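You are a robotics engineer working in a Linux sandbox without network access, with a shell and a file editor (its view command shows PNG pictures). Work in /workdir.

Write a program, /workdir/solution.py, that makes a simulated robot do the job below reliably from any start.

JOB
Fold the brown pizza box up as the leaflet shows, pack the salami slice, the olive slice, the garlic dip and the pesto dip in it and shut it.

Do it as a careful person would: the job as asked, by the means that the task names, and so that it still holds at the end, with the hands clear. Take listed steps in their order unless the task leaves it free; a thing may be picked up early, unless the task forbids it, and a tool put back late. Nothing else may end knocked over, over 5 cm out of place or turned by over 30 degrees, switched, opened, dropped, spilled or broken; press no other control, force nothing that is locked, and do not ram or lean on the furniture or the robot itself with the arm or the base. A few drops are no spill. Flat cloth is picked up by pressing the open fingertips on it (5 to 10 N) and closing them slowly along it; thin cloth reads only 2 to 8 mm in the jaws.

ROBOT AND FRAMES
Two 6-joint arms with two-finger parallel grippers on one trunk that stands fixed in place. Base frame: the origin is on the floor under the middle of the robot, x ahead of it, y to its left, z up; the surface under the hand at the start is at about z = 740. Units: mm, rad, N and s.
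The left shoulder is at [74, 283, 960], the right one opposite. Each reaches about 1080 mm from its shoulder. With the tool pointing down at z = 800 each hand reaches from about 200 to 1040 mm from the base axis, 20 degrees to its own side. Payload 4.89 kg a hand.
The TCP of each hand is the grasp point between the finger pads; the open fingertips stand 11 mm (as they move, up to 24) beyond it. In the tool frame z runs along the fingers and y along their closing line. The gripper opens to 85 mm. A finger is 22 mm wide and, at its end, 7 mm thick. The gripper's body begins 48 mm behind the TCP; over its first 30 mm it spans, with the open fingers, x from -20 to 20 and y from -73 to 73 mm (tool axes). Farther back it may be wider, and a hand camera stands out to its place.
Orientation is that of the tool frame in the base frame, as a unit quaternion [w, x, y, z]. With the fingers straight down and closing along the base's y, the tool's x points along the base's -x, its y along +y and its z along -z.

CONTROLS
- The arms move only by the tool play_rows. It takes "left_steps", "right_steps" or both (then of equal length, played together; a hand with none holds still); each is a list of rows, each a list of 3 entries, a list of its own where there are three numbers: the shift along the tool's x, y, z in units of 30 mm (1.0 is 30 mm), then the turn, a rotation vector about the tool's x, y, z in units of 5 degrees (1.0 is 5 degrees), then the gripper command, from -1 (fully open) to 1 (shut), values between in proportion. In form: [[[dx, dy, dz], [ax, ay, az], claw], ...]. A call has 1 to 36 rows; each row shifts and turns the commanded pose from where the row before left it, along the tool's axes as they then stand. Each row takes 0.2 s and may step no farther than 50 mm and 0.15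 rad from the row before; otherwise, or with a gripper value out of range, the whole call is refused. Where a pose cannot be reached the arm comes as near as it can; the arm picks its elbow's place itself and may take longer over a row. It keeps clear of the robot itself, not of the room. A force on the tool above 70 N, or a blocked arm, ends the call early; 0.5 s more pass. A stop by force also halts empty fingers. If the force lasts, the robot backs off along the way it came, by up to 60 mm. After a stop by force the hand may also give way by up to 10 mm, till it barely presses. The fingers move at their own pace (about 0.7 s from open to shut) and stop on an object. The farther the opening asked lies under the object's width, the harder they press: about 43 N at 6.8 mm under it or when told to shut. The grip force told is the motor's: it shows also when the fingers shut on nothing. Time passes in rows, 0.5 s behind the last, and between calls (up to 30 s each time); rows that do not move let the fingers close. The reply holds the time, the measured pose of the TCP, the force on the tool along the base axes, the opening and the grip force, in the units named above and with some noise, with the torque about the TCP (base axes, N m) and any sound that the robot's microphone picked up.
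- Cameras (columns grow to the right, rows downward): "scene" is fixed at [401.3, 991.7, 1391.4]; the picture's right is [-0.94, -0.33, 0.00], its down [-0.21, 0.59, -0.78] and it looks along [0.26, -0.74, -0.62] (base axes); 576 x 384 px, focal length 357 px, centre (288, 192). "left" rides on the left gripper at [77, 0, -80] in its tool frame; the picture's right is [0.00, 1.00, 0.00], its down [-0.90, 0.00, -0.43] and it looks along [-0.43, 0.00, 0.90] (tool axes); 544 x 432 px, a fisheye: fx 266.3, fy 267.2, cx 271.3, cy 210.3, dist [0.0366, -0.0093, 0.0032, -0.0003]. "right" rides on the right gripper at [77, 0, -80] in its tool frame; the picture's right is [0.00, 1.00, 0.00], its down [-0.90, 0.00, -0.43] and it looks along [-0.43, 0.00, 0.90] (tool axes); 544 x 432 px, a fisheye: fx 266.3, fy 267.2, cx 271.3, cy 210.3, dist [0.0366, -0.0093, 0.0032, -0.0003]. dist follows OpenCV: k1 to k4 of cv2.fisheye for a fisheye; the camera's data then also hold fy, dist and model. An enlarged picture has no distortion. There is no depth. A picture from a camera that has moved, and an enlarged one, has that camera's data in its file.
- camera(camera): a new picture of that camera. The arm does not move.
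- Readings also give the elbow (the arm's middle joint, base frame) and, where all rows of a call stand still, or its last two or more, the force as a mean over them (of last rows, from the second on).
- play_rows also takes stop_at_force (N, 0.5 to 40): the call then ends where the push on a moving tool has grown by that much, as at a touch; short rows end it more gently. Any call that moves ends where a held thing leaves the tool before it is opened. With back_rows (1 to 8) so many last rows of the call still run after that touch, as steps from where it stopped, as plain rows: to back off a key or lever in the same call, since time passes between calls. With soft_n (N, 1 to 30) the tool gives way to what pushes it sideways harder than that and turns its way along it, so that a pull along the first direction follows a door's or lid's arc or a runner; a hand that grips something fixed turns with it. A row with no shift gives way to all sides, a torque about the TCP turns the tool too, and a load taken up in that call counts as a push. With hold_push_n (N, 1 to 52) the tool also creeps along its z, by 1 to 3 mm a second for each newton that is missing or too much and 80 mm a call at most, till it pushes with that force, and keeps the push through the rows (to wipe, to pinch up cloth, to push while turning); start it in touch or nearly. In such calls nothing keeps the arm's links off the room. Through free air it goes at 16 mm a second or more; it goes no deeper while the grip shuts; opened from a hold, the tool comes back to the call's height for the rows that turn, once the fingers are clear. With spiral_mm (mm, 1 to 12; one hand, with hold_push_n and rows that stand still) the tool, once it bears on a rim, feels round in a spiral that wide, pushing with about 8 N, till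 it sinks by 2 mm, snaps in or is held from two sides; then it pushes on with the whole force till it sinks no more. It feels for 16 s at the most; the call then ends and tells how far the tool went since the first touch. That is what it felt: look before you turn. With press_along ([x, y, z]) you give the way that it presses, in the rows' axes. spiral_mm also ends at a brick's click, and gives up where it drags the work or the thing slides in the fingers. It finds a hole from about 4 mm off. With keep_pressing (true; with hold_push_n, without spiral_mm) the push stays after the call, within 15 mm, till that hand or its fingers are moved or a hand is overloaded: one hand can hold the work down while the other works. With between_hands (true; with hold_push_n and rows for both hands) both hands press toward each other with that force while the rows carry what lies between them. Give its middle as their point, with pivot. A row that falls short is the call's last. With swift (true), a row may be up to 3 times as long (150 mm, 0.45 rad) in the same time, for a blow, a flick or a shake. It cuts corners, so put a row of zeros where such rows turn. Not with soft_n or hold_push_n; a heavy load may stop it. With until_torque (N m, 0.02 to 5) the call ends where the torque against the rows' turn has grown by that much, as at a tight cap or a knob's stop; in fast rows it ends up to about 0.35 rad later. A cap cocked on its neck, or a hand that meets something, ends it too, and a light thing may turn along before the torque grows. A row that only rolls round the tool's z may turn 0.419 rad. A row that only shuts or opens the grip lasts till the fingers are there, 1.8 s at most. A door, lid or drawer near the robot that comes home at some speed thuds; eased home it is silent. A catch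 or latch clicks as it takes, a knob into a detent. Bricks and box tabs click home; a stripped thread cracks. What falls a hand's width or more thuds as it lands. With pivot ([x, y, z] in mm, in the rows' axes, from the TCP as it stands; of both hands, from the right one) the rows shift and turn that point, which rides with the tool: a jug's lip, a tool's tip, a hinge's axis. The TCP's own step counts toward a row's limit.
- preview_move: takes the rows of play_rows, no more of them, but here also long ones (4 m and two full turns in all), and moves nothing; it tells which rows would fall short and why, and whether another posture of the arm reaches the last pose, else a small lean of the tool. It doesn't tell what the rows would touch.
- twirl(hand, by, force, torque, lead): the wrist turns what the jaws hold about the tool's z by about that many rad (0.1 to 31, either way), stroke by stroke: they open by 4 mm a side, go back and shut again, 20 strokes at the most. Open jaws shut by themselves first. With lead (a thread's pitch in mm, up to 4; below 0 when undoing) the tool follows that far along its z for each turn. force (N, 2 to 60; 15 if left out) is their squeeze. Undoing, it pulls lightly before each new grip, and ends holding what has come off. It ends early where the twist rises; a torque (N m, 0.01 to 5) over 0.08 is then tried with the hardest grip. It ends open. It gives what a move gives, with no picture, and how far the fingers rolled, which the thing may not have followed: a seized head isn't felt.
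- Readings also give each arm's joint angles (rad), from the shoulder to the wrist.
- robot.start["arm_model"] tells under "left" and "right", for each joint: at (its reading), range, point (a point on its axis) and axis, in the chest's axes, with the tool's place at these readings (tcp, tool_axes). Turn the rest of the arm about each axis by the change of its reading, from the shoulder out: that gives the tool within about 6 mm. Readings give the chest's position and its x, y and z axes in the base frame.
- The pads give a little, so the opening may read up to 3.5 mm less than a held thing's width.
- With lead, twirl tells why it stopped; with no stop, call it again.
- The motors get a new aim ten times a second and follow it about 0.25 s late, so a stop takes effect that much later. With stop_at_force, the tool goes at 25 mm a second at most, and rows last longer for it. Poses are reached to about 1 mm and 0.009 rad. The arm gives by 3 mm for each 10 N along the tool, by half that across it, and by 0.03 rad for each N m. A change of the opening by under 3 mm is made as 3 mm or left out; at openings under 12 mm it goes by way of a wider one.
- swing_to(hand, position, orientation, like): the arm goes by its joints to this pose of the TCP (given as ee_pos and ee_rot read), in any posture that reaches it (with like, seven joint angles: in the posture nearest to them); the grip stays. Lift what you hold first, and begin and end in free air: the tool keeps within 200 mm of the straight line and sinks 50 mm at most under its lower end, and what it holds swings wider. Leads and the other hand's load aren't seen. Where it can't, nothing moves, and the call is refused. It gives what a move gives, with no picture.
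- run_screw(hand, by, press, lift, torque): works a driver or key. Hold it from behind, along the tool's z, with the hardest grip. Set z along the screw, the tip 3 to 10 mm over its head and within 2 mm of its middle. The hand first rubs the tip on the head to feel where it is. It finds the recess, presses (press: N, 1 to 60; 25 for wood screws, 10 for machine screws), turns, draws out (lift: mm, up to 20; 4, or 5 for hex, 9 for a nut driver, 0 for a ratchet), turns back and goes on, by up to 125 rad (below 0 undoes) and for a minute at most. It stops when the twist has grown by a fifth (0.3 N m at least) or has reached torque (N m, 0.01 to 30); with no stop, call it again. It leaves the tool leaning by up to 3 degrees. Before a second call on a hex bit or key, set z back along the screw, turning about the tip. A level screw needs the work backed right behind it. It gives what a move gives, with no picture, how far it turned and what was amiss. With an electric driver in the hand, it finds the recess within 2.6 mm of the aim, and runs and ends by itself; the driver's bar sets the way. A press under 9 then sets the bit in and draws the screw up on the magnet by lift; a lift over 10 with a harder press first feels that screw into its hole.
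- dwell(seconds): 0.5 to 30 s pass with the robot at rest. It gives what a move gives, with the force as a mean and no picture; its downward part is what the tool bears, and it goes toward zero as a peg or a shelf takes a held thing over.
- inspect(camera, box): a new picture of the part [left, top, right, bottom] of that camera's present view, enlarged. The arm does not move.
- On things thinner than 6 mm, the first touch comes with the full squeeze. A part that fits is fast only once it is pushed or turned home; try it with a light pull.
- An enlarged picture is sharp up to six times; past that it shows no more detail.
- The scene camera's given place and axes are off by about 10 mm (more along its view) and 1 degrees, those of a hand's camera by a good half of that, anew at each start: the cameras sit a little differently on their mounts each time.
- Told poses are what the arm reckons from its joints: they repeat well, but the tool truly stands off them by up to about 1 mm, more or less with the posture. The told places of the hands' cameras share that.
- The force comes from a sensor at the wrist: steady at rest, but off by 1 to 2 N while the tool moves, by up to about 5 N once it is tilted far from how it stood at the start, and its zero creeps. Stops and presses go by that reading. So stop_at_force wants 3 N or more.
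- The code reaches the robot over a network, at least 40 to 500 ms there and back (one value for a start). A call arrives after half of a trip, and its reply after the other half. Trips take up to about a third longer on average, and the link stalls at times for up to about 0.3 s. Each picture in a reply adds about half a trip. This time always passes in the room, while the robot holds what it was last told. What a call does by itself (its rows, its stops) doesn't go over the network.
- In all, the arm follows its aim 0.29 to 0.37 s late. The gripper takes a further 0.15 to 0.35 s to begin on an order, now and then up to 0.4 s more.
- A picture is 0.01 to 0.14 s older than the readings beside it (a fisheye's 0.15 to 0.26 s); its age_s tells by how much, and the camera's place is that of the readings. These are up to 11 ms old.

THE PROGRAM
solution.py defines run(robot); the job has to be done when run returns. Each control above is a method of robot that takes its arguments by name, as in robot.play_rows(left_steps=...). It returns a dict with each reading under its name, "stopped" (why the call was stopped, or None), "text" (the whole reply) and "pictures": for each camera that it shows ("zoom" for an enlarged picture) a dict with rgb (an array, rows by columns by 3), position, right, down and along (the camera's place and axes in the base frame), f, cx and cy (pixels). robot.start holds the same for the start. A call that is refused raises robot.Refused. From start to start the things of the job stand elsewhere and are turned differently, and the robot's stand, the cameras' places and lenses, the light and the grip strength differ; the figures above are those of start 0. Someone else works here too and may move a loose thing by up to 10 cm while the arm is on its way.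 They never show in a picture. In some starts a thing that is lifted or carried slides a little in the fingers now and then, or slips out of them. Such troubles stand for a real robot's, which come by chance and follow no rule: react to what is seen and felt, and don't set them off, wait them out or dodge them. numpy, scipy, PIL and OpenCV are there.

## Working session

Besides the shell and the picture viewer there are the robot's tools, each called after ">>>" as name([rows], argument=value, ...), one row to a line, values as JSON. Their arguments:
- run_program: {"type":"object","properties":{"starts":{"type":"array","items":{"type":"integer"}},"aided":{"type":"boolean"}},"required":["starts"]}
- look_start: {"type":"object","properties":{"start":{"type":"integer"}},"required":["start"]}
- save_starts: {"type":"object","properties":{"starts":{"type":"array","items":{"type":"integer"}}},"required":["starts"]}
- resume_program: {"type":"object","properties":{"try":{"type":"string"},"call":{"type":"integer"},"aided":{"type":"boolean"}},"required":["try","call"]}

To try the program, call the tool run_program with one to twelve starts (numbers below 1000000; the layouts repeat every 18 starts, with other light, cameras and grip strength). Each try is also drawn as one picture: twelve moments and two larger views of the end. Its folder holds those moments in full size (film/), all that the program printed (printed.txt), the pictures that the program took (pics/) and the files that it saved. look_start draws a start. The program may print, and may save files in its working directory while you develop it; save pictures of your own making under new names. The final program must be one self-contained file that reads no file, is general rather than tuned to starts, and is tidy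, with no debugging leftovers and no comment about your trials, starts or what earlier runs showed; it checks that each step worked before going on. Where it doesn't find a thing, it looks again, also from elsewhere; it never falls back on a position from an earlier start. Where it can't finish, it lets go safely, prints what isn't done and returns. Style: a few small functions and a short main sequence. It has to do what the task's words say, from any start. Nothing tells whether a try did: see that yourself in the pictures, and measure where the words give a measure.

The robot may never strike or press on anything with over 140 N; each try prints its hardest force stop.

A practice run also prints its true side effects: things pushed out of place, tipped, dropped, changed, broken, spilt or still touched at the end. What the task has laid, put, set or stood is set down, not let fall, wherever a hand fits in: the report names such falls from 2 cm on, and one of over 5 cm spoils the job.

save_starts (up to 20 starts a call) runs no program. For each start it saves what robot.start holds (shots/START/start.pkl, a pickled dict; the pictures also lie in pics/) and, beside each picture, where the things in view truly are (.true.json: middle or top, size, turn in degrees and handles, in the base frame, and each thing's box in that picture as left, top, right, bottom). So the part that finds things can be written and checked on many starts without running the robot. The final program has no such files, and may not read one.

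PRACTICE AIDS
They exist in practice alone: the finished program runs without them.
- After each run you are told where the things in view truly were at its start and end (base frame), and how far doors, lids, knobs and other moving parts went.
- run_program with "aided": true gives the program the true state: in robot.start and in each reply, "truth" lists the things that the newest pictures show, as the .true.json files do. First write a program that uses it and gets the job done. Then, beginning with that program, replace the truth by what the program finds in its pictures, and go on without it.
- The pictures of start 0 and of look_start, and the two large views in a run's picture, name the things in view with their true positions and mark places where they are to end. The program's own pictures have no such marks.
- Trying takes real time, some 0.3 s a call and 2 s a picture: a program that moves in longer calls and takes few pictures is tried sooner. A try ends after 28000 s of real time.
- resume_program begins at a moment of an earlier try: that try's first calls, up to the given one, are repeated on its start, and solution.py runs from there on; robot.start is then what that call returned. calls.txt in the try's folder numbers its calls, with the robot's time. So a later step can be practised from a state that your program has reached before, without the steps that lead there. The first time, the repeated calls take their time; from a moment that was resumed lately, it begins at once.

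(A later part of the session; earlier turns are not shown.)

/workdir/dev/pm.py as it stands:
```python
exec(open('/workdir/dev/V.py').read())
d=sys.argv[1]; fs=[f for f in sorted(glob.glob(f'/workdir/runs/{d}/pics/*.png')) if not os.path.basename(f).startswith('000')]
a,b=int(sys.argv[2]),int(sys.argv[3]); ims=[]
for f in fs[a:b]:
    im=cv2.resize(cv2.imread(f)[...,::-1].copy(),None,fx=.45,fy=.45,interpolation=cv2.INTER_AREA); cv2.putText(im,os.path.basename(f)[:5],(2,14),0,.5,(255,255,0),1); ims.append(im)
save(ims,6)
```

View /workdir/runs/068_start120/film.png

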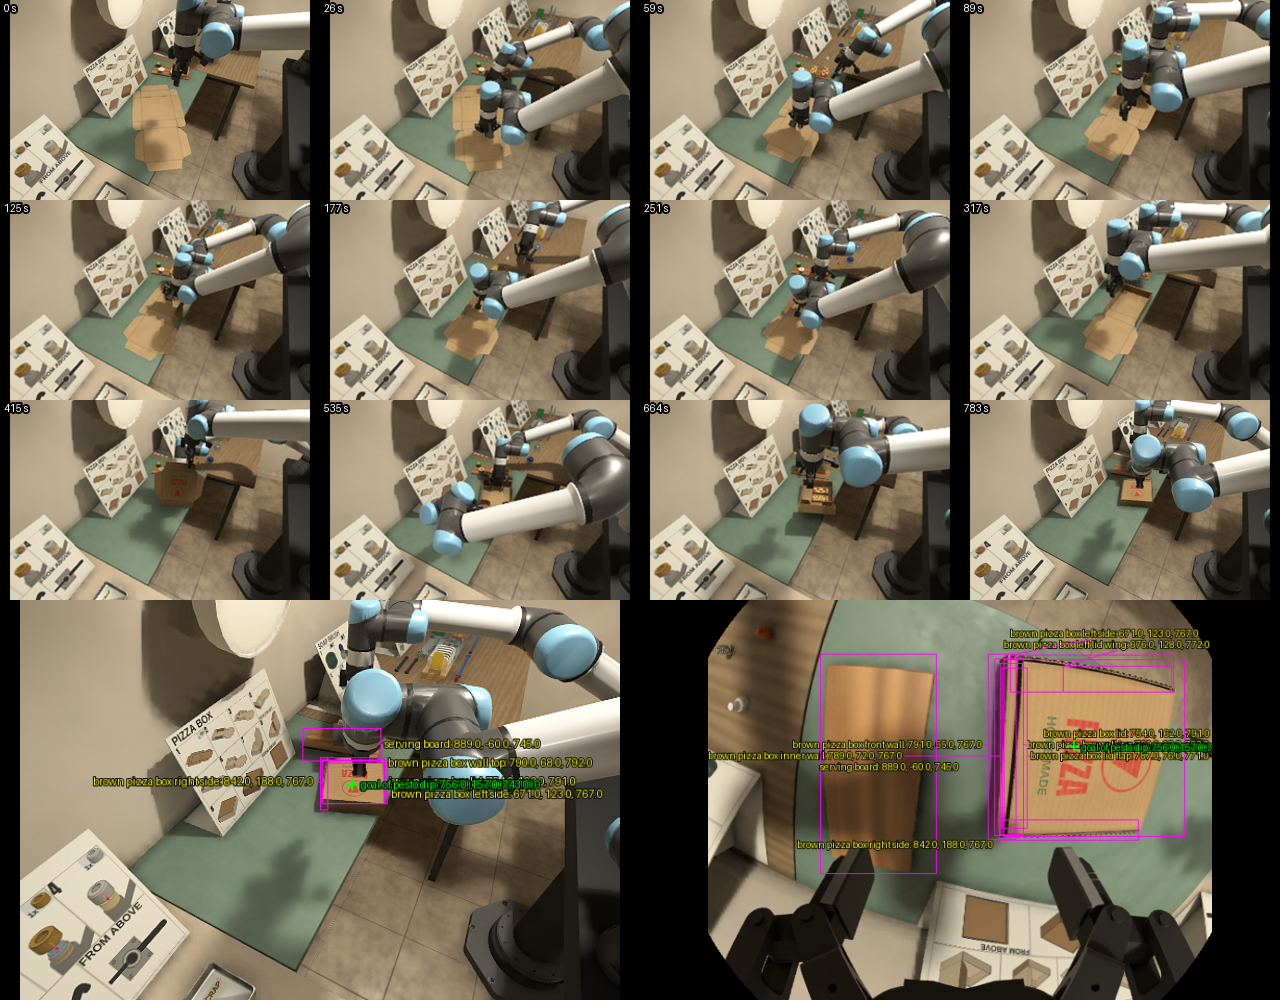

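```bash
cd /workdir && python dev/pm.py 068_start114 -28 -2 && cp dev/m.png dev/m114.png && python dev/pm.py 068_start115 -25 -2 && cp dev/m.png dev/m115.png && python dev/pm.py 068_start118 -26 -2 && cp dev/m.png dev/m118.png; ls runs/068_start114; sed -n 1,5p runs/068_start114/calls.txt | cut -c1-250
```

```text
calls.txt
film
film.png
pics
printed.txt
solution.py
1 1.5 s play_rows
2 1.8 s camera
3 4.2 s play_rows
4 4.4 s camera
5 9.1 s play_rows
```

View /workdir/dev/m114.png

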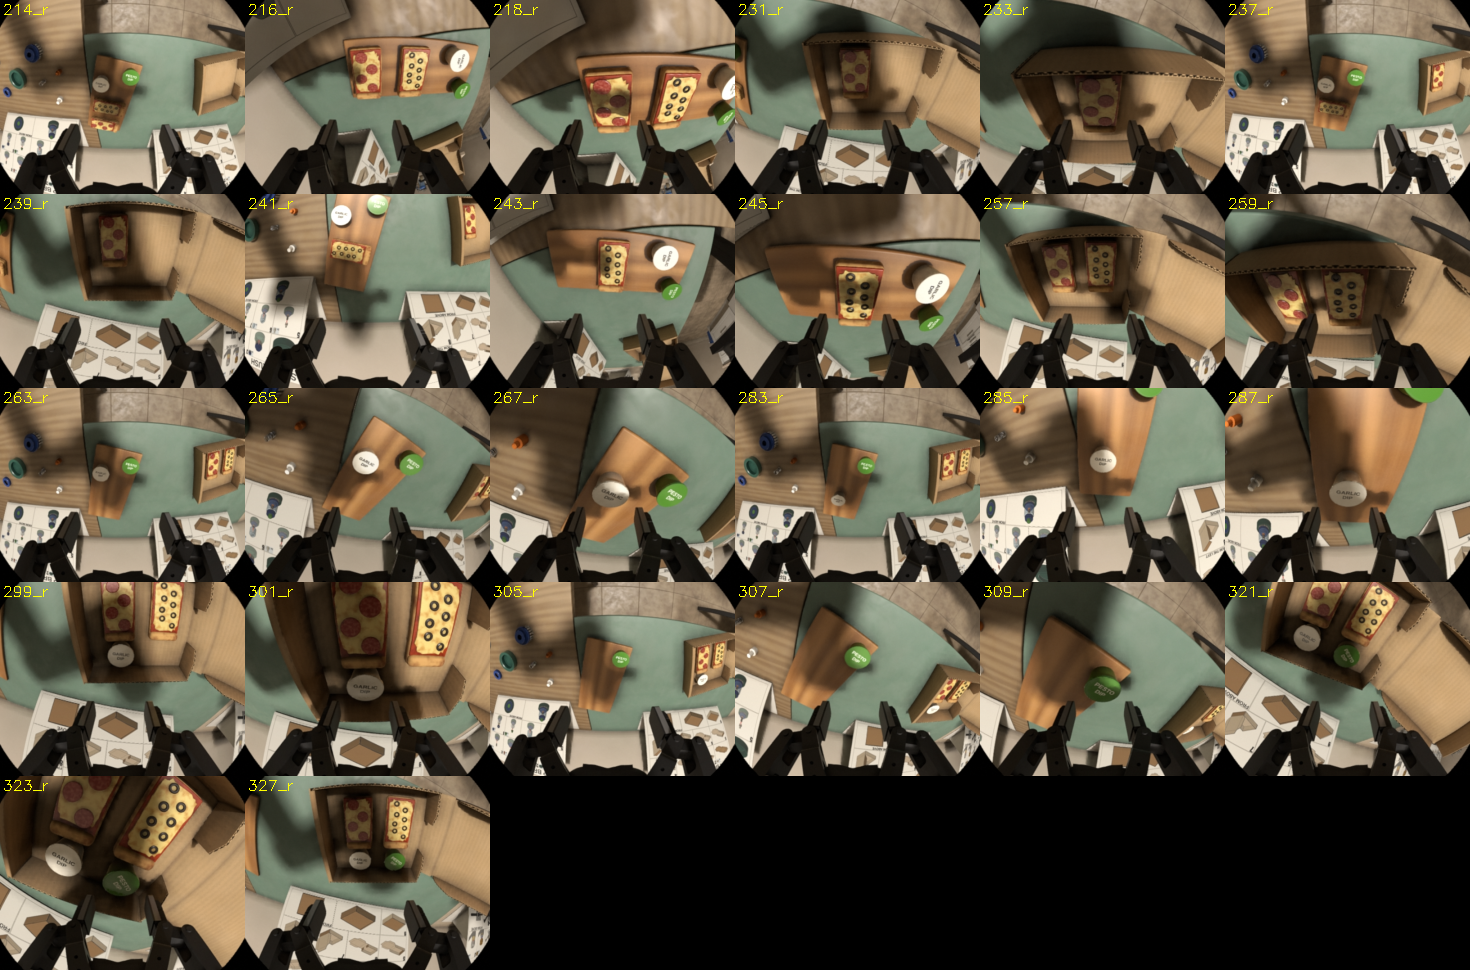

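```bash
cd /workdir && python dev/pm.py 068_start120 -24 -2 && cp dev/m.png dev/m120.png && python dev/pm.py 068_start123 -26 -2 && cp dev/m.png dev/m123.png; grep -n "" runs/068_start114/calls.txt | sed -n 236,262p | cut -d: -f2 | tr '\n' ';'
```

```text
236 711.3 s play_rows;237 711.5 s camera;238 714.0 s play_rows;239 714.3 s camera;240 716.1 s play_rows;241 716.4 s camera;242 717.7 s play_rows;243 720.0 s play_rows;244 723.2 s play_rows;245 725.1 s play_rows;246 729.1 s play_rows;247 733.1 s play_rows;248 735.0 s play_rows;249 736.2 s play_rows;250 737.4 s play_rows;251 738.9 s play_rows;252 739.1 s camera;253 741.0 s play_rows;254 741.3 s camera;255 742.6 s play_rows;256 743.7 s play_rows;257 746.9 s play_rows;258 747.2 s camera;259 749.5 s play_rows;260 749.8 s camera;261 751.7 s play_rows;262 752.0 s camera;
```

View /workdir/dev/m115.png

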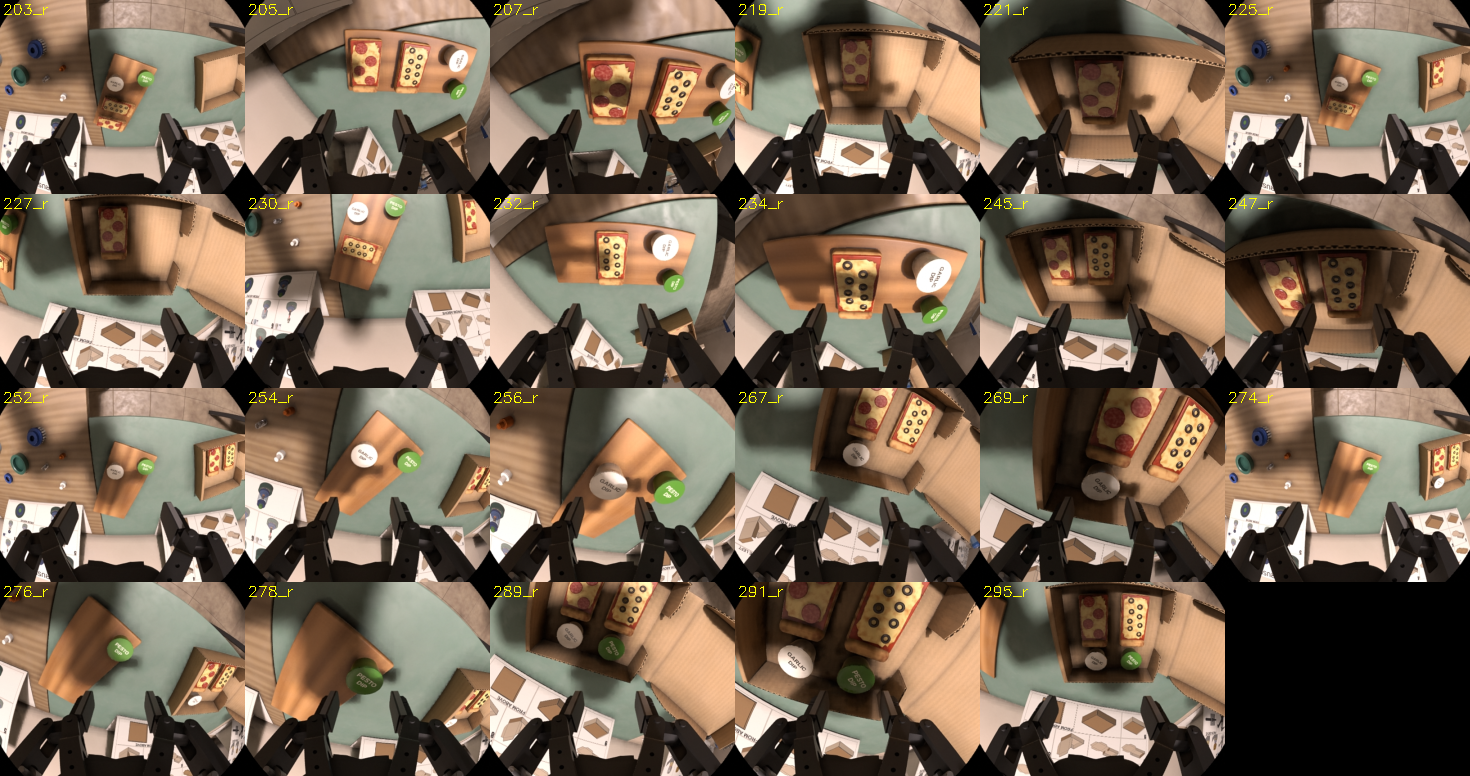

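View /workdir/dev/m118.png

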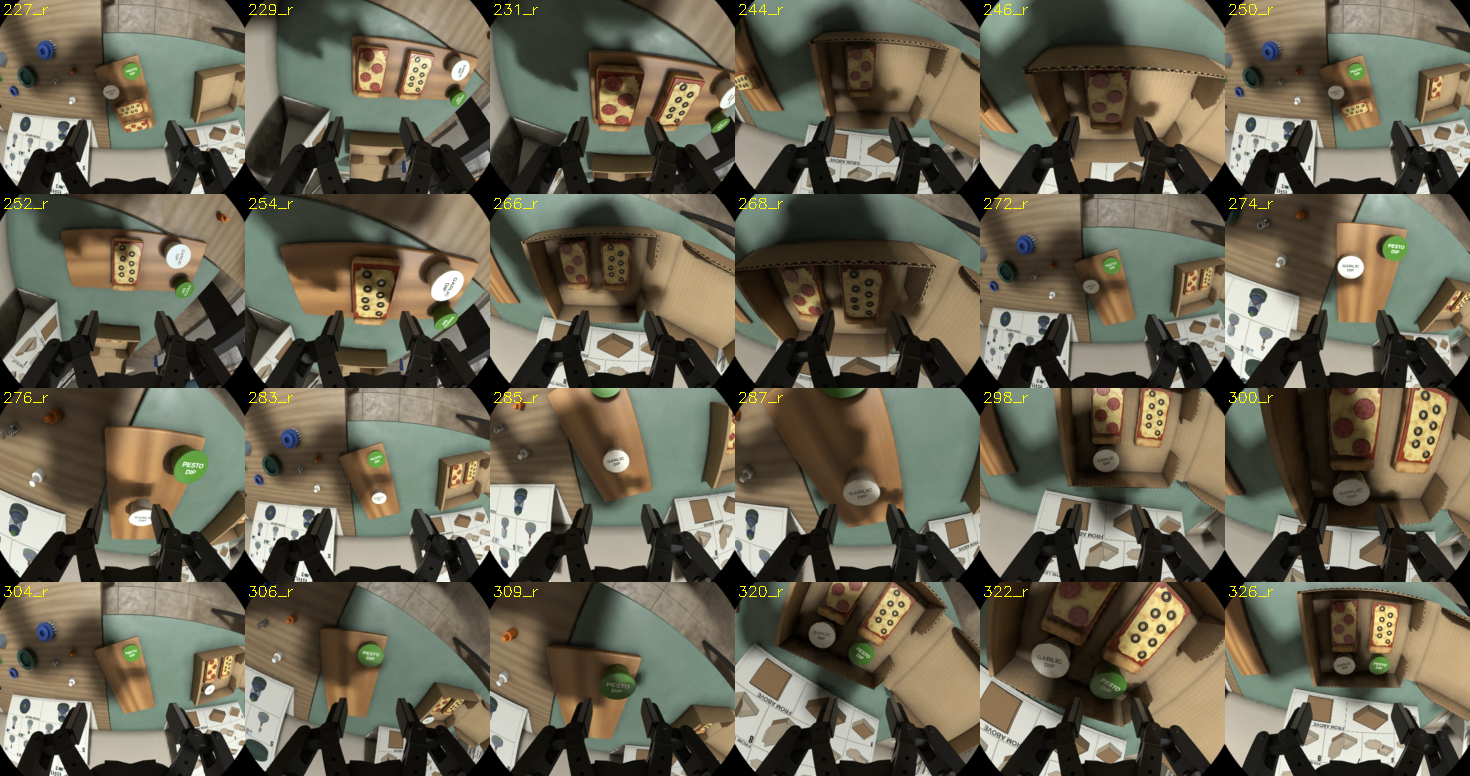

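View /workdir/dev/m120.png

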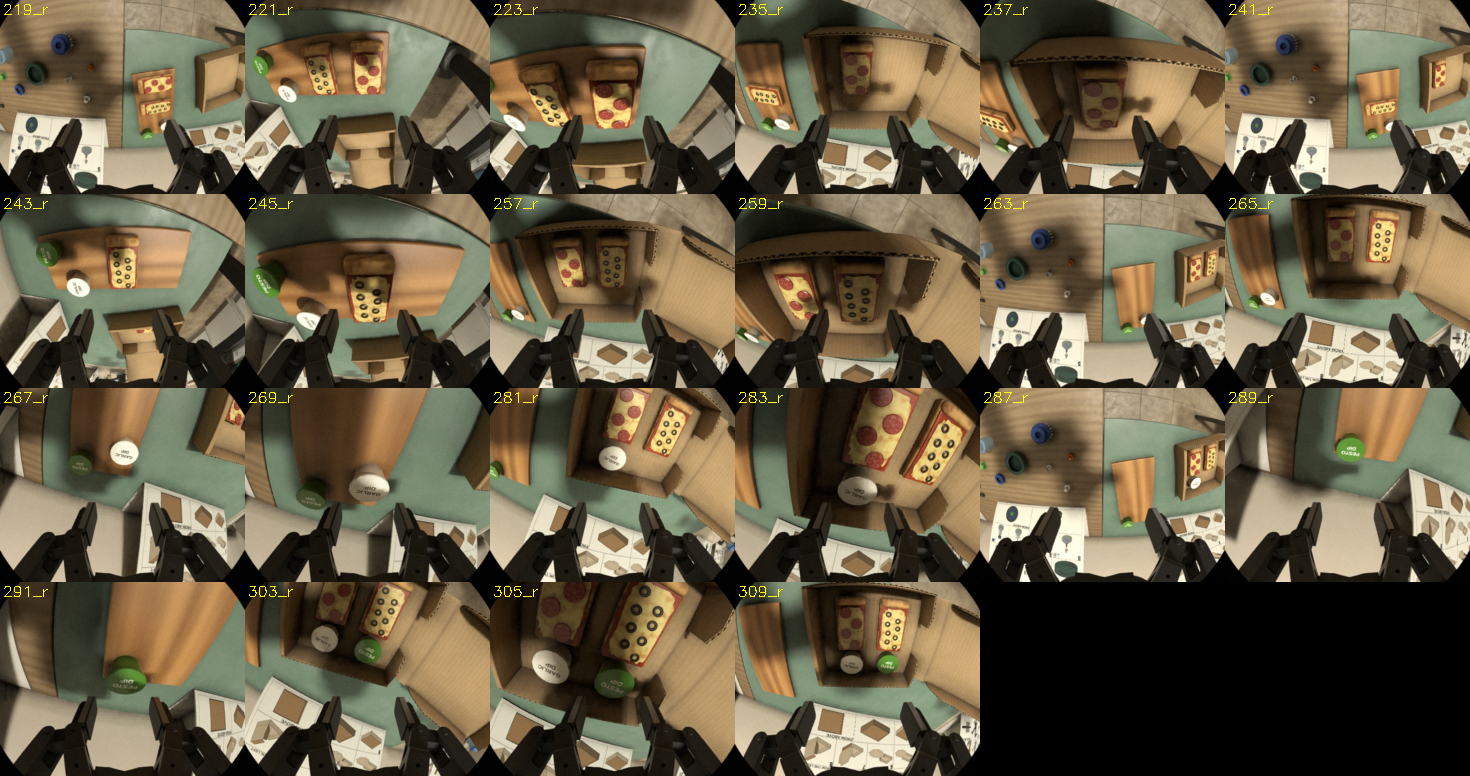

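View /workdir/dev/m123.png

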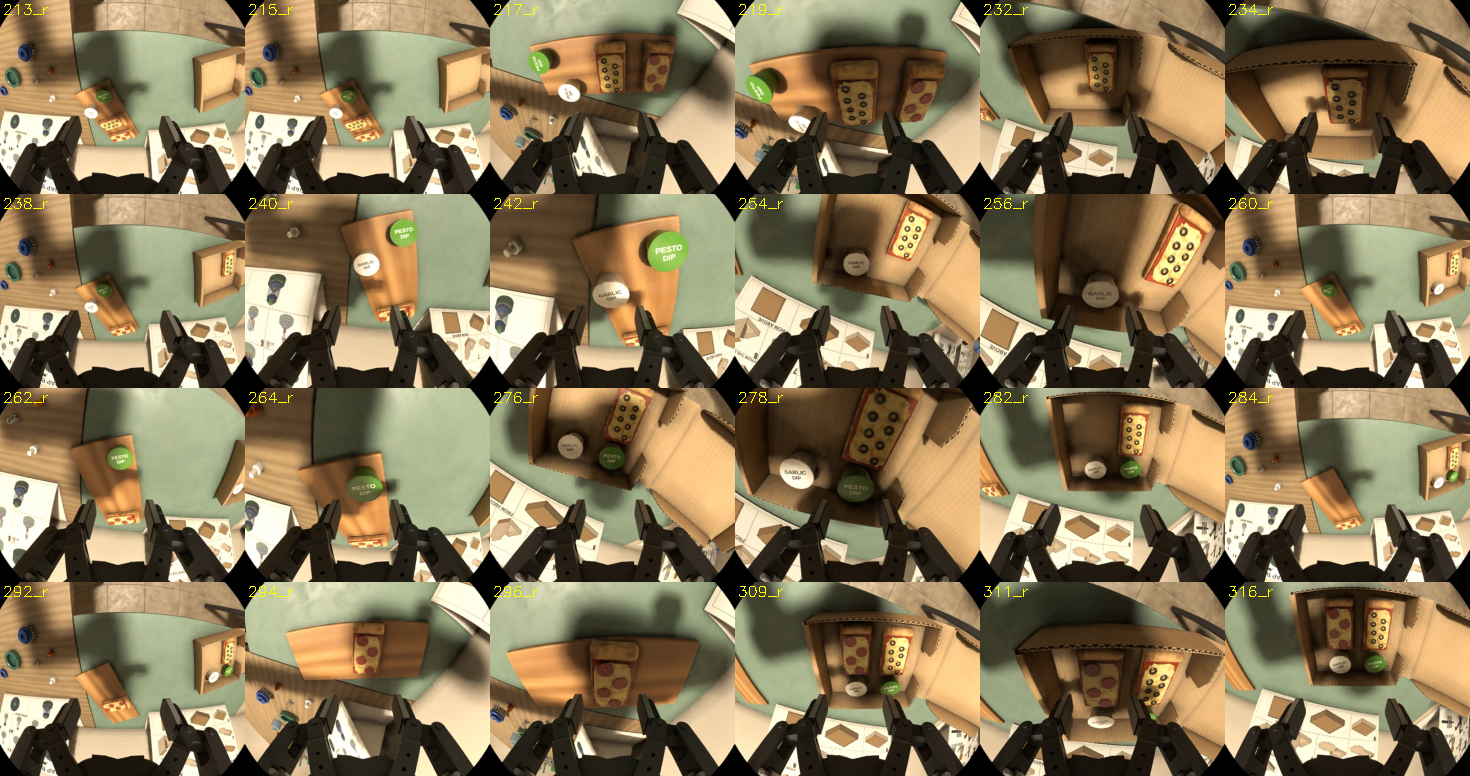

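>>> run_program(starts=[124,125,126,127,128,129,130,131,132,133,134,135], aided=false)

```text
start 124: the program ran to its end; ended at 743 s after 279 calls; force stops 0; side effects: none; picture: runs/069_start124/film.png
truly, at the start (base frame, mm): brown pizza box middle [747.0, 289.0, 741.0], turned 4.0 degrees; salami slice middle [700.0, -42.0, 760.0], turned -100.0 degrees; brown pizza box inside top [747.0, 291.0, 743.0], turned 4.0 degrees; olive slice middle [781.0, -56.0, 760.0], turned -100.0 degrees; garlic dip middle [869.0, -36.0, 763.0], turned -100.0 degrees; pesto dip middle [896.0, -112.0, 763.0], turned -100.0 degrees; pump spring middle [678.0, -325.0, 753.0], turned -90.0 degrees; soap valve middle [648.0, -255.0, 752.0], turned -90.0 degrees; pump piston middle [748.0, -280.0, 754.0], turned -90.0 degrees; bristle head middle [578.0, -325.0, 759.0], turned -90.0 degrees; brown pizza box left side middle [631.0, 281.0, 741.0], turned to 0.0 degrees (shut 90.0, open 0.0); brown pizza box left back ear middle [622.0, 402.0, 741.0], turned to 0.0 degrees (shut 90.0, open 0.0); brush stand middle [658.0, -440.0, 751.0], turned -90.0 degrees; brown pizza box back wall middle [739.0, 411.0, 741.0], turned to -0.0 degrees (shut 90.0, open 0.0); brown pizza box left front ear middle [640.0, 159.0, 741.0], turned to -0.0 degrees (shut 90.0, open 0.0); brown pizza box left lid wing middle [624.0, 523.0, 741.0], turned to 0.0 degrees (shut 90.0, open 0.0)
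truly, at the end (base frame, mm): brown pizza box middle [664.0, 179.0, 741.0], turned 17.0 degrees; salami slice middle [651.0, 141.0, 753.0], turned -162.0 degrees; brown pizza box inside top [664.0, 181.0, 743.0], turned 17.0 degrees; olive slice middle [632.0, 213.0, 753.0], turned -163.0 degrees; garlic dip middle [725.0, 165.0, 756.0], turned -108.0 degrees; pesto dip middle [702.0, 235.0, 756.0], turned -103.0 degrees; brown pizza box wall top middle [691.0, 90.0, 792.0], turned to 87.0 degrees (shut 90.0, open 0.0); brown pizza box lid flap middle [689.0, 98.0, 771.0], turned to 87.3 degrees (shut 90.0, open 0.0); brown pizza box front wall middle [692.0, 87.0, 767.0], turned to 89.4 degrees (shut 90.0, open 0.0); brown pizza box inner wall middle [690.0, 94.0, 767.0], turned to 92.2 degrees (shut 90.0, open 0.0); brown pizza box lid middle [662.0, 186.0, 792.0], turned to 92.4 degrees (shut 90.0, open 0.0); brown pizza box right lid wing middle [744.0, 208.0, 772.0], turned to 95.0 degrees (shut 90.0, open 0.0); brown pizza box right side middle [752.0, 206.0, 767.0], turned to 89.2 degrees (shut 90.0, open 0.0); serving board middle [798.0, -59.0, 745.0], turned -100.0 degrees; brown pizza box left lid wing middle [581.0, 158.0, 772.0], turned to 94.8 degrees (shut 90.0, open 0.0); brown pizza box left side middle [576.0, 153.0, 767.0], turned to 89.9 degrees (shut 90.0, open 0.0)
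truly, parts that move: brown pizza box left side turns from 90 (shut) to 0 (open) degrees: 0 at the start, 0 to 139.6 on the way, 89.9 at the end; brown pizza box left back ear turns from 90 (shut) to 0 (open) degrees: 0 at the start, -10.4 to 143.3 on the way, 89.4 at the end; brown pizza box back wall turns from 90 (shut) to 0 (open) degrees: -0 at the start, -0 to 90.5 on the way, 87.5 at the end; brown pizza box left front ear turns from 90 (shut) to 0 (open) degrees: -0 at the start, -10.4 to 141.4 on the way, 89.6 at the end; brown pizza box left lid wing turns from 90 (shut) to 0 (open) degrees: 0 at the start, 0 to 158.8 on the way, 94.8 at the end; brown pizza box right back ear turns from 90 (shut) to 0 (open) degrees: 0 at the start, -4.6 to 144.5 on the way, 89.4 at the end; brown pizza box right side turns from 90 (shut) to 0 (open) degrees: 0 at the start, 0 to 136.8 on the way, 89.2 at the end; brown pizza box lid turns from 90 (shut) to 0 (open) degrees: 0 at the start, -0.9 to 92.4 on the way, 92.4 at the end

start 125: the program ran to its end; ended at 834 s after 328 calls; force stops 0; side effects: none; picture: runs/069_start125/film.png
truly, at the start (base frame, mm): brown pizza box middle [636.0, 145.0, 741.0], turned -10.0 degrees; salami slice middle [616.0, -226.0, 760.0], turned -75.0 degrees; brown pizza box inside top [636.0, 147.0, 743.0], turned -10.0 degrees; olive slice middle [696.0, -205.0, 760.0], turned -75.0 degrees; garlic dip middle [767.0, -150.0, 763.0], turned -75.0 degrees; pesto dip middle [823.0, -207.0, 763.0], turned -75.0 degrees; pump piston middle [698.0, -430.0, 754.0], turned -90.0 degrees; soap valve middle [598.0, -405.0, 752.0], turned -90.0 degrees; brown pizza box left side middle [521.0, 166.0, 741.0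], turned to 0.0 degrees (shut 90.0, open 0.0); pump spring middle [628.0, -475.0, 753.0], turned -90.0 degrees; brown pizza box left back ear middle [543.0, 285.0, 741.0], turned to 0.0 degrees (shut 90.0, open 0.0); brown pizza box back wall middle [658.0, 265.0, 741.0], turned to -0.0 degrees (shut 90.0, open 0.0); serving board middle [713.0, -201.0, 745.0], turned -75.0 degrees; bristle head middle [528.0, -475.0, 759.0], turned -90.0 degrees; brown pizza box right side middle [751.0, 124.0, 741.0], turned to 0.0 degrees (shut 90.0, open 0.0); brown pizza box left front ear middle [499.0, 46.0, 741.0], turned to -0.0 degrees (shut 90.0, open 0.0)
truly, at the end (base frame, mm): brown pizza box middle [659.0, 171.0, 741.0], turned 15.0 degrees; salami slice middle [645.0, 133.0, 753.0], turned -165.0 degrees; brown pizza box inside top [659.0, 172.0, 743.0], turned 15.0 degrees; olive slice middle [626.0, 204.0, 753.0], turned -165.0 degrees; garlic dip middle [718.0, 153.0, 756.0], turned -81.0 degrees; pesto dip middle [700.0, 224.0, 756.0], turned -56.0 degrees; brown pizza box wall top middle [683.0, 80.0, 792.0], turned to 87.0 degrees (shut 90.0, open 0.0); brown pizza box lid flap middle [681.0, 88.0, 771.0], turned to 87.1 degrees (shut 90.0, open 0.0); brown pizza box front wall middle [684.0, 77.0, 767.0], turned to 89.4 degrees (shut 90.0, open 0.0); brown pizza box inner wall middle [682.0, 84.0, 767.0], turned to 92.1 degrees (shut 90.0, open 0.0); brown pizza box lid middle [657.0, 178.0, 791.0], turned to 92.5 degrees (shut 90.0, open 0.0); brown pizza box right lid wing middle [741.0, 197.0, 772.0], turned to 92.4 degrees (shut 90.0, open 0.0); brown pizza box right side middle [747.0, 194.0, 767.0], turned to 90.5 degrees (shut 90.0, open 0.0); brown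 pizza box left lid wing middle [575.0, 152.0, 772.0], turned to 92.3 degrees (shut 90.0, open 0.0); brown pizza box left side middle [571.0, 147.0, 767.0], turned to 90.7 degrees (shut 90.0, open 0.0); leaflet middle [927.0, 120.0, 885.0], turned -90.0 degrees
truly, parts that move: brown pizza box left side turns from 90 (shut) to 0 (open) degrees: 0 at the start, 0 to 139.9 on the way, 90.7 at the end; brown pizza box left back ear turns from 90 (shut) to 0 (open) degrees: 0 at the start, -11.1 to 144.8 on the way, 89.5 at the end; brown pizza box back wall turns from 90 (shut) to 0 (open) degrees: -0 at the start, -0 to 90.5 on the way, 87.5 at the end; brown pizza box right side turns from 90 (shut) to 0 (open) degrees: 0 at the start, 0 to 137.6 on the way, 90.5 at the end; brown pizza box left front ear turns from 90 (shut) to 0 (open) degrees: -0 at the start, -11.1 to 142.7 on the way, 89.6 at the end; brown pizza box right back ear turns from 90 (shut) to 0 (open) degrees: 0 at the start, -6.3 to 144.3 on the way, 89.5 at the end; brown pizza box lid turns from 90 (shut) to 0 (open) degrees: 0 at the start, -0.5 to 92.5 on the way, 92.5 at the end; brown pizza box left lid wing turns from 90 (shut) to 0 (open) degrees: 0 at the start, 0 to 155.1 on the way, 92.3 at the end

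start 126: the program ran to its end; ended at 877 s after 298 calls; force stops 0; side effects: none; picture: runs/069_start126/film.png
truly, at the start (base frame, mm): brown pizza box middle [662.0, 275.0, 741.0], turned 18.0 degrees; salami slice middle [921.0, -108.0, 760.0], turned 73.0 degrees; brown pizza box inside top [662.0, 276.0, 743.0], turned 18.0 degrees; olive slice middle [843.0, -83.0, 760.0], turned 73.0 degrees; garlic dip middle [753.0, -92.0, 763.0], turned 73.0 degrees; pesto dip middle [736.0, -13.0, 763.0], turned 73.0 degrees; soap valve middle [598.0, -255.0, 752.0], turned -90.0 degrees; bristle head middle [528.0, -325.0, 759.0], turned -90.0 degrees; pump spring middle [628.0, -325.0, 753.0], turned -90.0 degrees; leaflet middle [926.0, 286.0, 885.0], turned -90.0 degrees; pump piston middle [698.0, -280.0, 754.0], turned -90.0 degrees; brown pizza box back wall middle [625.0, 391.0, 741.0], turned to -0.0 degrees (shut 90.0, open 0.0); brown pizza box right side middle [774.0, 310.0, 741.0], turned to 0.0 degrees (shut 90.0, open 0.0); brown pizza box right back ear middle [737.0, 426.0, 741.0], turned to 0.0 degrees (shut 90.0, open 0.0); brown pizza box left side middle [551.0, 239.0, 741.0], turned to 0.0 degrees (shut 90.0, open 0.0); brown pizza box left back ear middle [515.0, 355.0, 741.0], turned to 0.0 degrees (shut 90.0, open 0.0)
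truly, at the end (base frame, mm): brown pizza box middle [660.0, 181.0, 741.0], turned 15.0 degrees; salami slice middle [642.0, 144.0, 753.0], turned 15.0 degrees; brown pizza box inside top [660.0, 183.0, 743.0], turned 15.0 degrees; olive slice middle [625.0, 214.0, 753.0], turned 15.0 degrees; garlic dip middle [718.0, 164.0, 756.0], turned 63.0 degrees; pesto dip middle [699.0, 235.0, 756.0], turned 57.0 degrees; brown pizza box wall top middle [684.0, 91.0, 792.0], turned to 86.0 degrees (shut 90.0, open 0.0); brown pizza box lid flap middle [682.0, 99.0, 772.0], turned to 87.4 degrees (shut 90.0, open 0.0); brown pizza box front wall middle [685.0, 88.0, 767.0], turned to 89.4 degrees (shut 90.0, open 0.0); brown pizza box inner wall middle [684.0, 94.0, 767.0], turned to 93.1 degrees (shut 90.0, open 0.0); brown pizza box lid middle [658.0, 188.0, 792.0], turned to 92.2 degrees (shut 90.0, open 0.0); brown pizza box right lid wing middle [741.0, 207.0, 772.0], turned to 95.7 degrees (shut 90.0, open 0.0); brown pizza box right side middle [749.0, 205.0, 767.0], turned to 89.8 degrees (shut 90.0, open 0.0); brown pizza box left lid wing middle [576.0, 162.0, 772.0], turned to 92.6 degrees (shut 90.0, open 0.0); brown pizza box left side middle [572.0, 157.0, 767.0], turned to 90.2 degrees (shut 90.0, open 0.0); serving board middle [825.0, -78.0, 745.0], turned 73.0 degrees
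truly, parts that move: brown pizza box back wall turns from 90 (shut) to 0 (open) degrees: -0 at the start, -0 to 90.5 on the way, 87.5 at the end; brown pizza box right side turns from 90 (shut) to 0 (open) degrees: 0 at the start, 0 to 138.4 on the way, 89.8 at the end; brown pizza box right back ear turns from 90 (shut) to 0 (open) degrees: 0 at the start, -7.8 to 143.5 on the way, 89.4 at the end; brown pizza box left side turns from 90 (shut) to 0 (open) degrees: 0 at the start, 0 to 139.1 on the way, 90.2 at the end; brown pizza box left back ear turns from 90 (shut) to 0 (open) degrees: 0 at the start, -9.4 to 143.5 on the way, 89.5 at the end; brown pizza box lid turns from 90 (shut) to 0 (open) degrees: 0 at the start, -0.5 to 92.2 on the way, 92.2 at the end; brown pizza box right lid wing turns from 90 (shut) to 0 (open) degrees: 0 at the start, 0 to 160.5 on the way, 95.7 at the end; brown pizza box left lid wing turns from 90 (shut) to 0 (open) degrees: 0 at the start, 0 to 155 on the way, 92.6 at the end

start 127: the program ran to its end; ended at 747 s after 282 calls; force stops 0; side effects: none; picture: runs/069_start127/film.png
truly, at the start (base frame, mm): brown pizza box middle [809.0, 128.0, 741.0], turned 2.0 degrees; salami slice middle [739.0, -165.0, 760.0], turned -96.0 degrees; brown pizza box inside top [809.0, 129.0, 743.0], turned 2.0 degrees; olive slice middle [821.0, -174.0, 760.0], turned -96.0 degrees; garlic dip middle [907.0, -148.0, 763.0], turned -96.0 degrees; pesto dip middle [939.0, -222.0, 763.0], turned -96.0 degrees; brown pizza box left back ear middle [689.0, 245.0, 741.0], turned to 0.0 degrees (shut 90.0, open 0.0); bristle head middle [678.0, -475.0, 759.0], turned -90.0 degrees; brown pizza box left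 side middle [693.0, 124.0, 741.0], turned to 0.0 degrees (shut 90.0, open 0.0); soap valve middle [748.0, -405.0, 752.0], turned -90.0 degrees; brown pizza box left lid wing middle [695.0, 366.0, 741.0], turned to 0.0 degrees (shut 90.0, open 0.0); brown pizza box back wall middle [805.0, 249.0, 741.0], turned to -0.0 degrees (shut 90.0, open 0.0); pump spring middle [778.0, -475.0, 753.0], turned -90.0 degrees; brown pizza box lid middle [802.0, 366.0, 741.0], turned to 0.0 degrees (shut 90.0, open 0.0); brown pizza box left front ear middle [697.0, 1.0, 741.0], turned to -0.0 degrees (shut 90.0, open 0.0); pump piston middle [848.0, -430.0, 754.0], turned -90.0 degrees
truly, at the end (base frame, mm): brown pizza box middle [763.0, 136.0, 741.0], turned 20.0 degrees; salami slice middle [753.0, 97.0, 753.0], turned -159.0 degrees; brown pizza box inside top [763.0, 137.0, 743.0], turned 20.0 degrees; olive slice middle [729.0, 165.0, 753.0], turned -160.0 degrees; garlic dip middle [827.0, 123.0, 756.0], turned -93.0 degrees; pesto dip middle [802.0, 192.0, 756.0], turned -88.0 degrees; brown pizza box wall top middle [796.0, 48.0, 792.0], turned to 87.6 degrees (shut 90.0, open 0.0); brown pizza box lid flap middle [793.0, 56.0, 772.0], turned to 87.3 degrees (shut 90.0, open 0.0); brown pizza box front wall middle [797.0, 45.0, 767.0], turned to 89.4 degrees (shut 90.0, open 0.0); brown pizza box inner wall middle [795.0, 51.0, 767.0], turned to 91.6 degrees (shut 90.0, open 0.0); brown pizza box left front ear middle [738.0, 26.0, 767.0], turned to 89.6 degrees (shut 90.0, open 0.0); brown pizza box lid middle [761.0, 142.0, 792.0], turned to 92.3 degrees (shut 90.0, open 0.0); brown pizza box right lid wing middle [843.0, 169.0, 772.0], turned to 92.9 degrees (shut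 90.0, open 0.0); brown pizza box right side middle [849.0, 168.0, 767.0], turned to 89.6 degrees (shut 90.0, open 0.0); brown pizza box left lid wing middle [681.0, 109.0, 772.0], turned to 92.8 degrees (shut 90.0, open 0.0); brown pizza box left side middle [678.0, 104.0, 767.0], turned to 89.8 degrees (shut 90.0, open 0.0)
truly, parts that move: brown pizza box left back ear turns from 90 (shut) to 0 (open) degrees: 0 at the start, -6.8 to 143.5 on the way, 89.4 at the end; brown pizza box left side turns from 90 (shut) to 0 (open) degrees: 0 at the start, 0 to 137.9 on the way, 89.8 at the end; brown pizza box left lid wing turns from 90 (shut) to 0 (open) degrees: 0 at the start, 0 to 155.7 on the way, 92.8 at the end; brown pizza box back wall turns from 90 (shut) to 0 (open) degrees: -0 at the start, -0 to 90.5 on the way, 87.5 at the end; brown pizza box lid turns from 90 (shut) to 0 (open) degrees: 0 at the start, -0.5 to 92.3 on the way, 92.3 at the end; brown pizza box left front ear turns from 90 (shut) to 0 (open) degrees: -0 at the start, -6.8 to 144.1 on the way, 89.6 at the end; brown pizza box right back ear turns from 90 (shut) to 0 (open) degrees: 0 at the start, -6.1 to 143.6 on the way, 89.4 at the end; brown pizza box right side turns from 90 (shut) to 0 (open) degrees: 0 at the start, 0 to 137.5 on the way, 89.6 at the end

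start 128: the program ran to its end; ended at 750 s after 280 calls; force stops 0; side effects: none; picture: runs/069_start128/film.png
truly, at the start (base frame, mm): brown pizza box middle [755.0, 115.0, 741.0], turned -9.0 degrees; salami slice middle [907.0, -225.0, 760.0], turned 86.0 degrees; brown pizza box inside top [755.0, 117.0, 743.0], turned -9.0 degrees; olive slice middle [826.0, -219.0, 760.0], turned 86.0 degrees; garlic dip middle [740.0, -247.0, 763.0], turned 86.0 degrees; pesto dip middle [705.0, -175.0, 763.0], turned 86.0 degrees; brown pizza box left side middle [639.0, 134.0, 741.0], turned to 0.0 degrees (shut 90.0, open 0.0); soap valve middle [698.0, -405.0, 752.0], turned -90.0 degrees; brown pizza box left back ear middle [659.0, 253.0, 741.0], turned to 0.0 degrees (shut 90.0, open 0.0); pump piston middle [798.0, -430.0, 754.0], turned -90.0 degrees; pump spring middle [728.0, -475.0, 753.0], turned -90.0 degrees; bristle head middle [628.0, -475.0, 759.0], turned -90.0 degrees; brown pizza box left front ear middle [620.0, 13.0, 741.0], turned to -0.0 degrees (shut 90.0, open 0.0); serving board middle [808.0, -217.0, 745.0], turned 86.0 degrees; brown pizza box back wall middle [774.0, 235.0, 741.0], turned to -0.0 degrees (shut 90.0, open 0.0); brown pizza box left lid wing middle [688.0, 371.0, 741.0], turned to 0.0 degrees (shut 90.0, open 0.0)
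truly, at the end (base frame, mm): brown pizza box middle [715.0, 143.0, 741.0], turned 19.0 degrees; salami slice middle [705.0, 104.0, 753.0], turned 19.0 degrees; brown pizza box inside top [715.0, 145.0, 743.0], turned 19.0 degrees; olive slice middle [680.0, 175.0, 753.0], turned 19.0 degrees; garlic dip middle [777.0, 130.0, 756.0], turned 90.0 degrees; pesto dip middle [754.0, 200.0, 756.0], turned 83.0 degrees; brown pizza box wall top middle [745.0, 55.0, 792.0], turned to 87.3 degrees (shut 90.0, open 0.0); brown pizza box lid flap middle [743.0, 62.0, 771.0], turned to 87.3 degrees (shut 90.0, open 0.0); brown pizza box front wall middle [746.0, 51.0, 767.0], turned to 89.4 degrees (shut 90.0, open 0.0); brown pizza box inner wall middle [744.0, 58.0, 767.0], turned to 91.9 degrees (shut 90.0, open 0.0); brown pizza box lid middle [713.0, 150.0, 792.0], turned to 92.3 degrees (shut 90.0, open 0.0); brown pizza box right lid wing middle [796.0, 174.0, 772.0], turned to 92.7 degrees (shut 90.0, open 0.0); brown pizza box right side middle [802.0, 172.0, 767.0], turned to 90.8 degrees (shut 90.0, open 0.0); brown pizza box left lid wing middle [633.0, 119.0, 772.0], turned to 93.0 degrees (shut 90.0, open 0.0); brown pizza box left side middle [629.0, 114.0, 767.0], turned to 90.5 degrees (shut 90.0, open 0.0); brown pizza box back wall middle [684.0, 236.0, 767.0], turned to 87.5 degrees (shut 90.0, open 0.0)
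truly, parts that move: brown pizza box left side turns from 90 (shut) to 0 (open) degrees: 0 at the start, 0 to 139.8 on the way, 90.5 at the end; brown pizza box left back ear turns from 90 (shut) to 0 (open) degrees: 0 at the start, -10.8 to 144 on the way, 89.5 at the end; brown pizza box left front ear turns from 90 (shut) to 0 (open) degrees: -0 at the start, -10.9 to 141.5 on the way, 89.6 at the end; brown pizza box back wall turns from 90 (shut) to 0 (open) degrees: -0 at the start, -0 to 90.5 on the way, 87.5 at the end; brown pizza box left lid wing turns from 90 (shut) to 0 (open) degrees: 0 at the start, 0 to 156.2 on the way, 93 at the end; brown pizza box right back ear turns from 90 (shut) to 0 (open) degrees: 0 at the start, -5 to 145.5 on the way, 89.5 at the end; brown pizza box lid turns from 90 (shut) to 0 (open) degrees: 0 at the start, -0.5 to 92.3 on the way, 92.3 at the end; brown pizza box right side turns from 90 (shut) to 0 (open) degrees: 0 at the start, 0 to 137 on the way, 90.8 at the end

start 129: the program ran to its end; ended at 849 s after 310 calls; force stops 0; side effects: none; picture: runs/069_start129/film.png
truly, at the start (base frame, mm): brown pizza box middle [716.0, 198.0, 741.0], turned 0.0 degrees; salami slice middle [622.0, -218.0, 760.0], turned -64.0 degrees; brown pizza box inside top [716.0, 200.0, 743.0], turned 0.0 degrees; olive slice middle [696.0, -182.0, 760.0], turned -64.0 degrees; garlic dip middle [755.0, -114.0, 763.0], turned -64.0 degrees; pesto dip middle [822.0, -159.0, 763.0], turned -64.0 degrees; brown pizza box left back ear middle [599.0, 319.0, 741.0], turned to 0.0 degrees (shut 90.0, open 0.0); brown pizza box left side middle [599.0, 198.0, 741.0], turned to 0.0 degrees (shut 90.0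, open 0.0); soap valve middle [648.0, -355.0, 752.0], turned -90.0 degrees; bristle head middle [578.0, -425.0, 759.0], turned -90.0 degrees; pump spring middle [678.0, -425.0, 753.0], turned -90.0 degrees; pump piston middle [748.0, -380.0, 754.0], turned -90.0 degrees; brown pizza box back wall middle [716.0, 320.0, 741.0], turned to -0.0 degrees (shut 90.0, open 0.0); brown pizza box left lid wing middle [609.0, 440.0, 741.0], turned to 0.0 degrees (shut 90.0, open 0.0); brown pizza box left front ear middle [600.0, 76.0, 741.0], turned to -0.0 degrees (shut 90.0, open 0.0); serving board middle [712.0, -174.0, 745.0], turned -64.0 degrees
truly, at the end (base frame, mm): brown pizza box middle [665.0, 156.0, 741.0], turned 16.0 degrees; salami slice middle [652.0, 119.0, 753.0], turned 16.0 degrees; brown pizza box inside top [665.0, 157.0, 743.0], turned 16.0 degrees; olive slice middle [631.0, 189.0, 753.0], turned 16.0 degrees; garlic dip middle [727.0, 142.0, 756.0], turned -71.0 degrees; pesto dip middle [705.0, 211.0, 756.0], turned -44.0 degrees; brown pizza box wall top middle [692.0, 66.0, 792.0], turned to 87.1 degrees (shut 90.0, open 0.0); brown pizza box lid flap middle [689.0, 74.0, 772.0], turned to 87.3 degrees (shut 90.0, open 0.0); brown pizza box front wall middle [692.0, 63.0, 767.0], turned to 89.4 degrees (shut 90.0, open 0.0); brown pizza box inner wall middle [690.0, 70.0, 767.0], turned to 92.1 degrees (shut 90.0, open 0.0); brown pizza box lid middle [663.0, 163.0, 792.0], turned to 92.3 degrees (shut 90.0, open 0.0); brown pizza box right lid wing middle [747.0, 184.0, 772.0], turned to 91.7 degrees (shut 90.0, open 0.0); brown pizza box right side middle [753.0, 182.0, 767.0], turned to 90.6 degrees (shut 90.0, open 0.0); brown pizza box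 left lid wing middle [581.0, 135.0, 772.0], turned to 92.6 degrees (shut 90.0, open 0.0); brown pizza box left side middle [578.0, 130.0, 767.0], turned to 90.7 degrees (shut 90.0, open 0.0); serving board middle [712.0, -174.0, 745.0], turned -64.0 degrees
truly, parts that move: brown pizza box left back ear turns from 90 (shut) to 0 (open) degrees: 0 at the start, -10.2 to 144.7 on the way, 89.5 at the end; brown pizza box left side turns from 90 (shut) to 0 (open) degrees: 0 at the start, 0 to 139.5 on the way, 90.7 at the end; brown pizza box back wall turns from 90 (shut) to 0 (open) degrees: -0 at the start, -0 to 90.5 on the way, 87.4 at the end; brown pizza box left lid wing turns from 90 (shut) to 0 (open) degrees: 0 at the start, 0 to 155.3 on the way, 92.6 at the end; brown pizza box left front ear turns from 90 (shut) to 0 (open) degrees: -0 at the start, -10.2 to 146.7 on the way, 89.6 at the end; brown pizza box right back ear turns from 90 (shut) to 0 (open) degrees: 0 at the start, -8.5 to 144.8 on the way, 89.5 at the end; brown pizza box lid turns from 90 (shut) to 0 (open) degrees: 0 at the start, -0.5 to 92.3 on the way, 92.3 at the end; brown pizza box right side turns from 90 (shut) to 0 (open) degrees: 0 at the start, 0 to 138.7 on the way, 90.6 at the end

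start 130: the program ran to its end; ended at 759 s after 279 calls; force stops 0; side effects: none; picture: runs/069_start130/film.png
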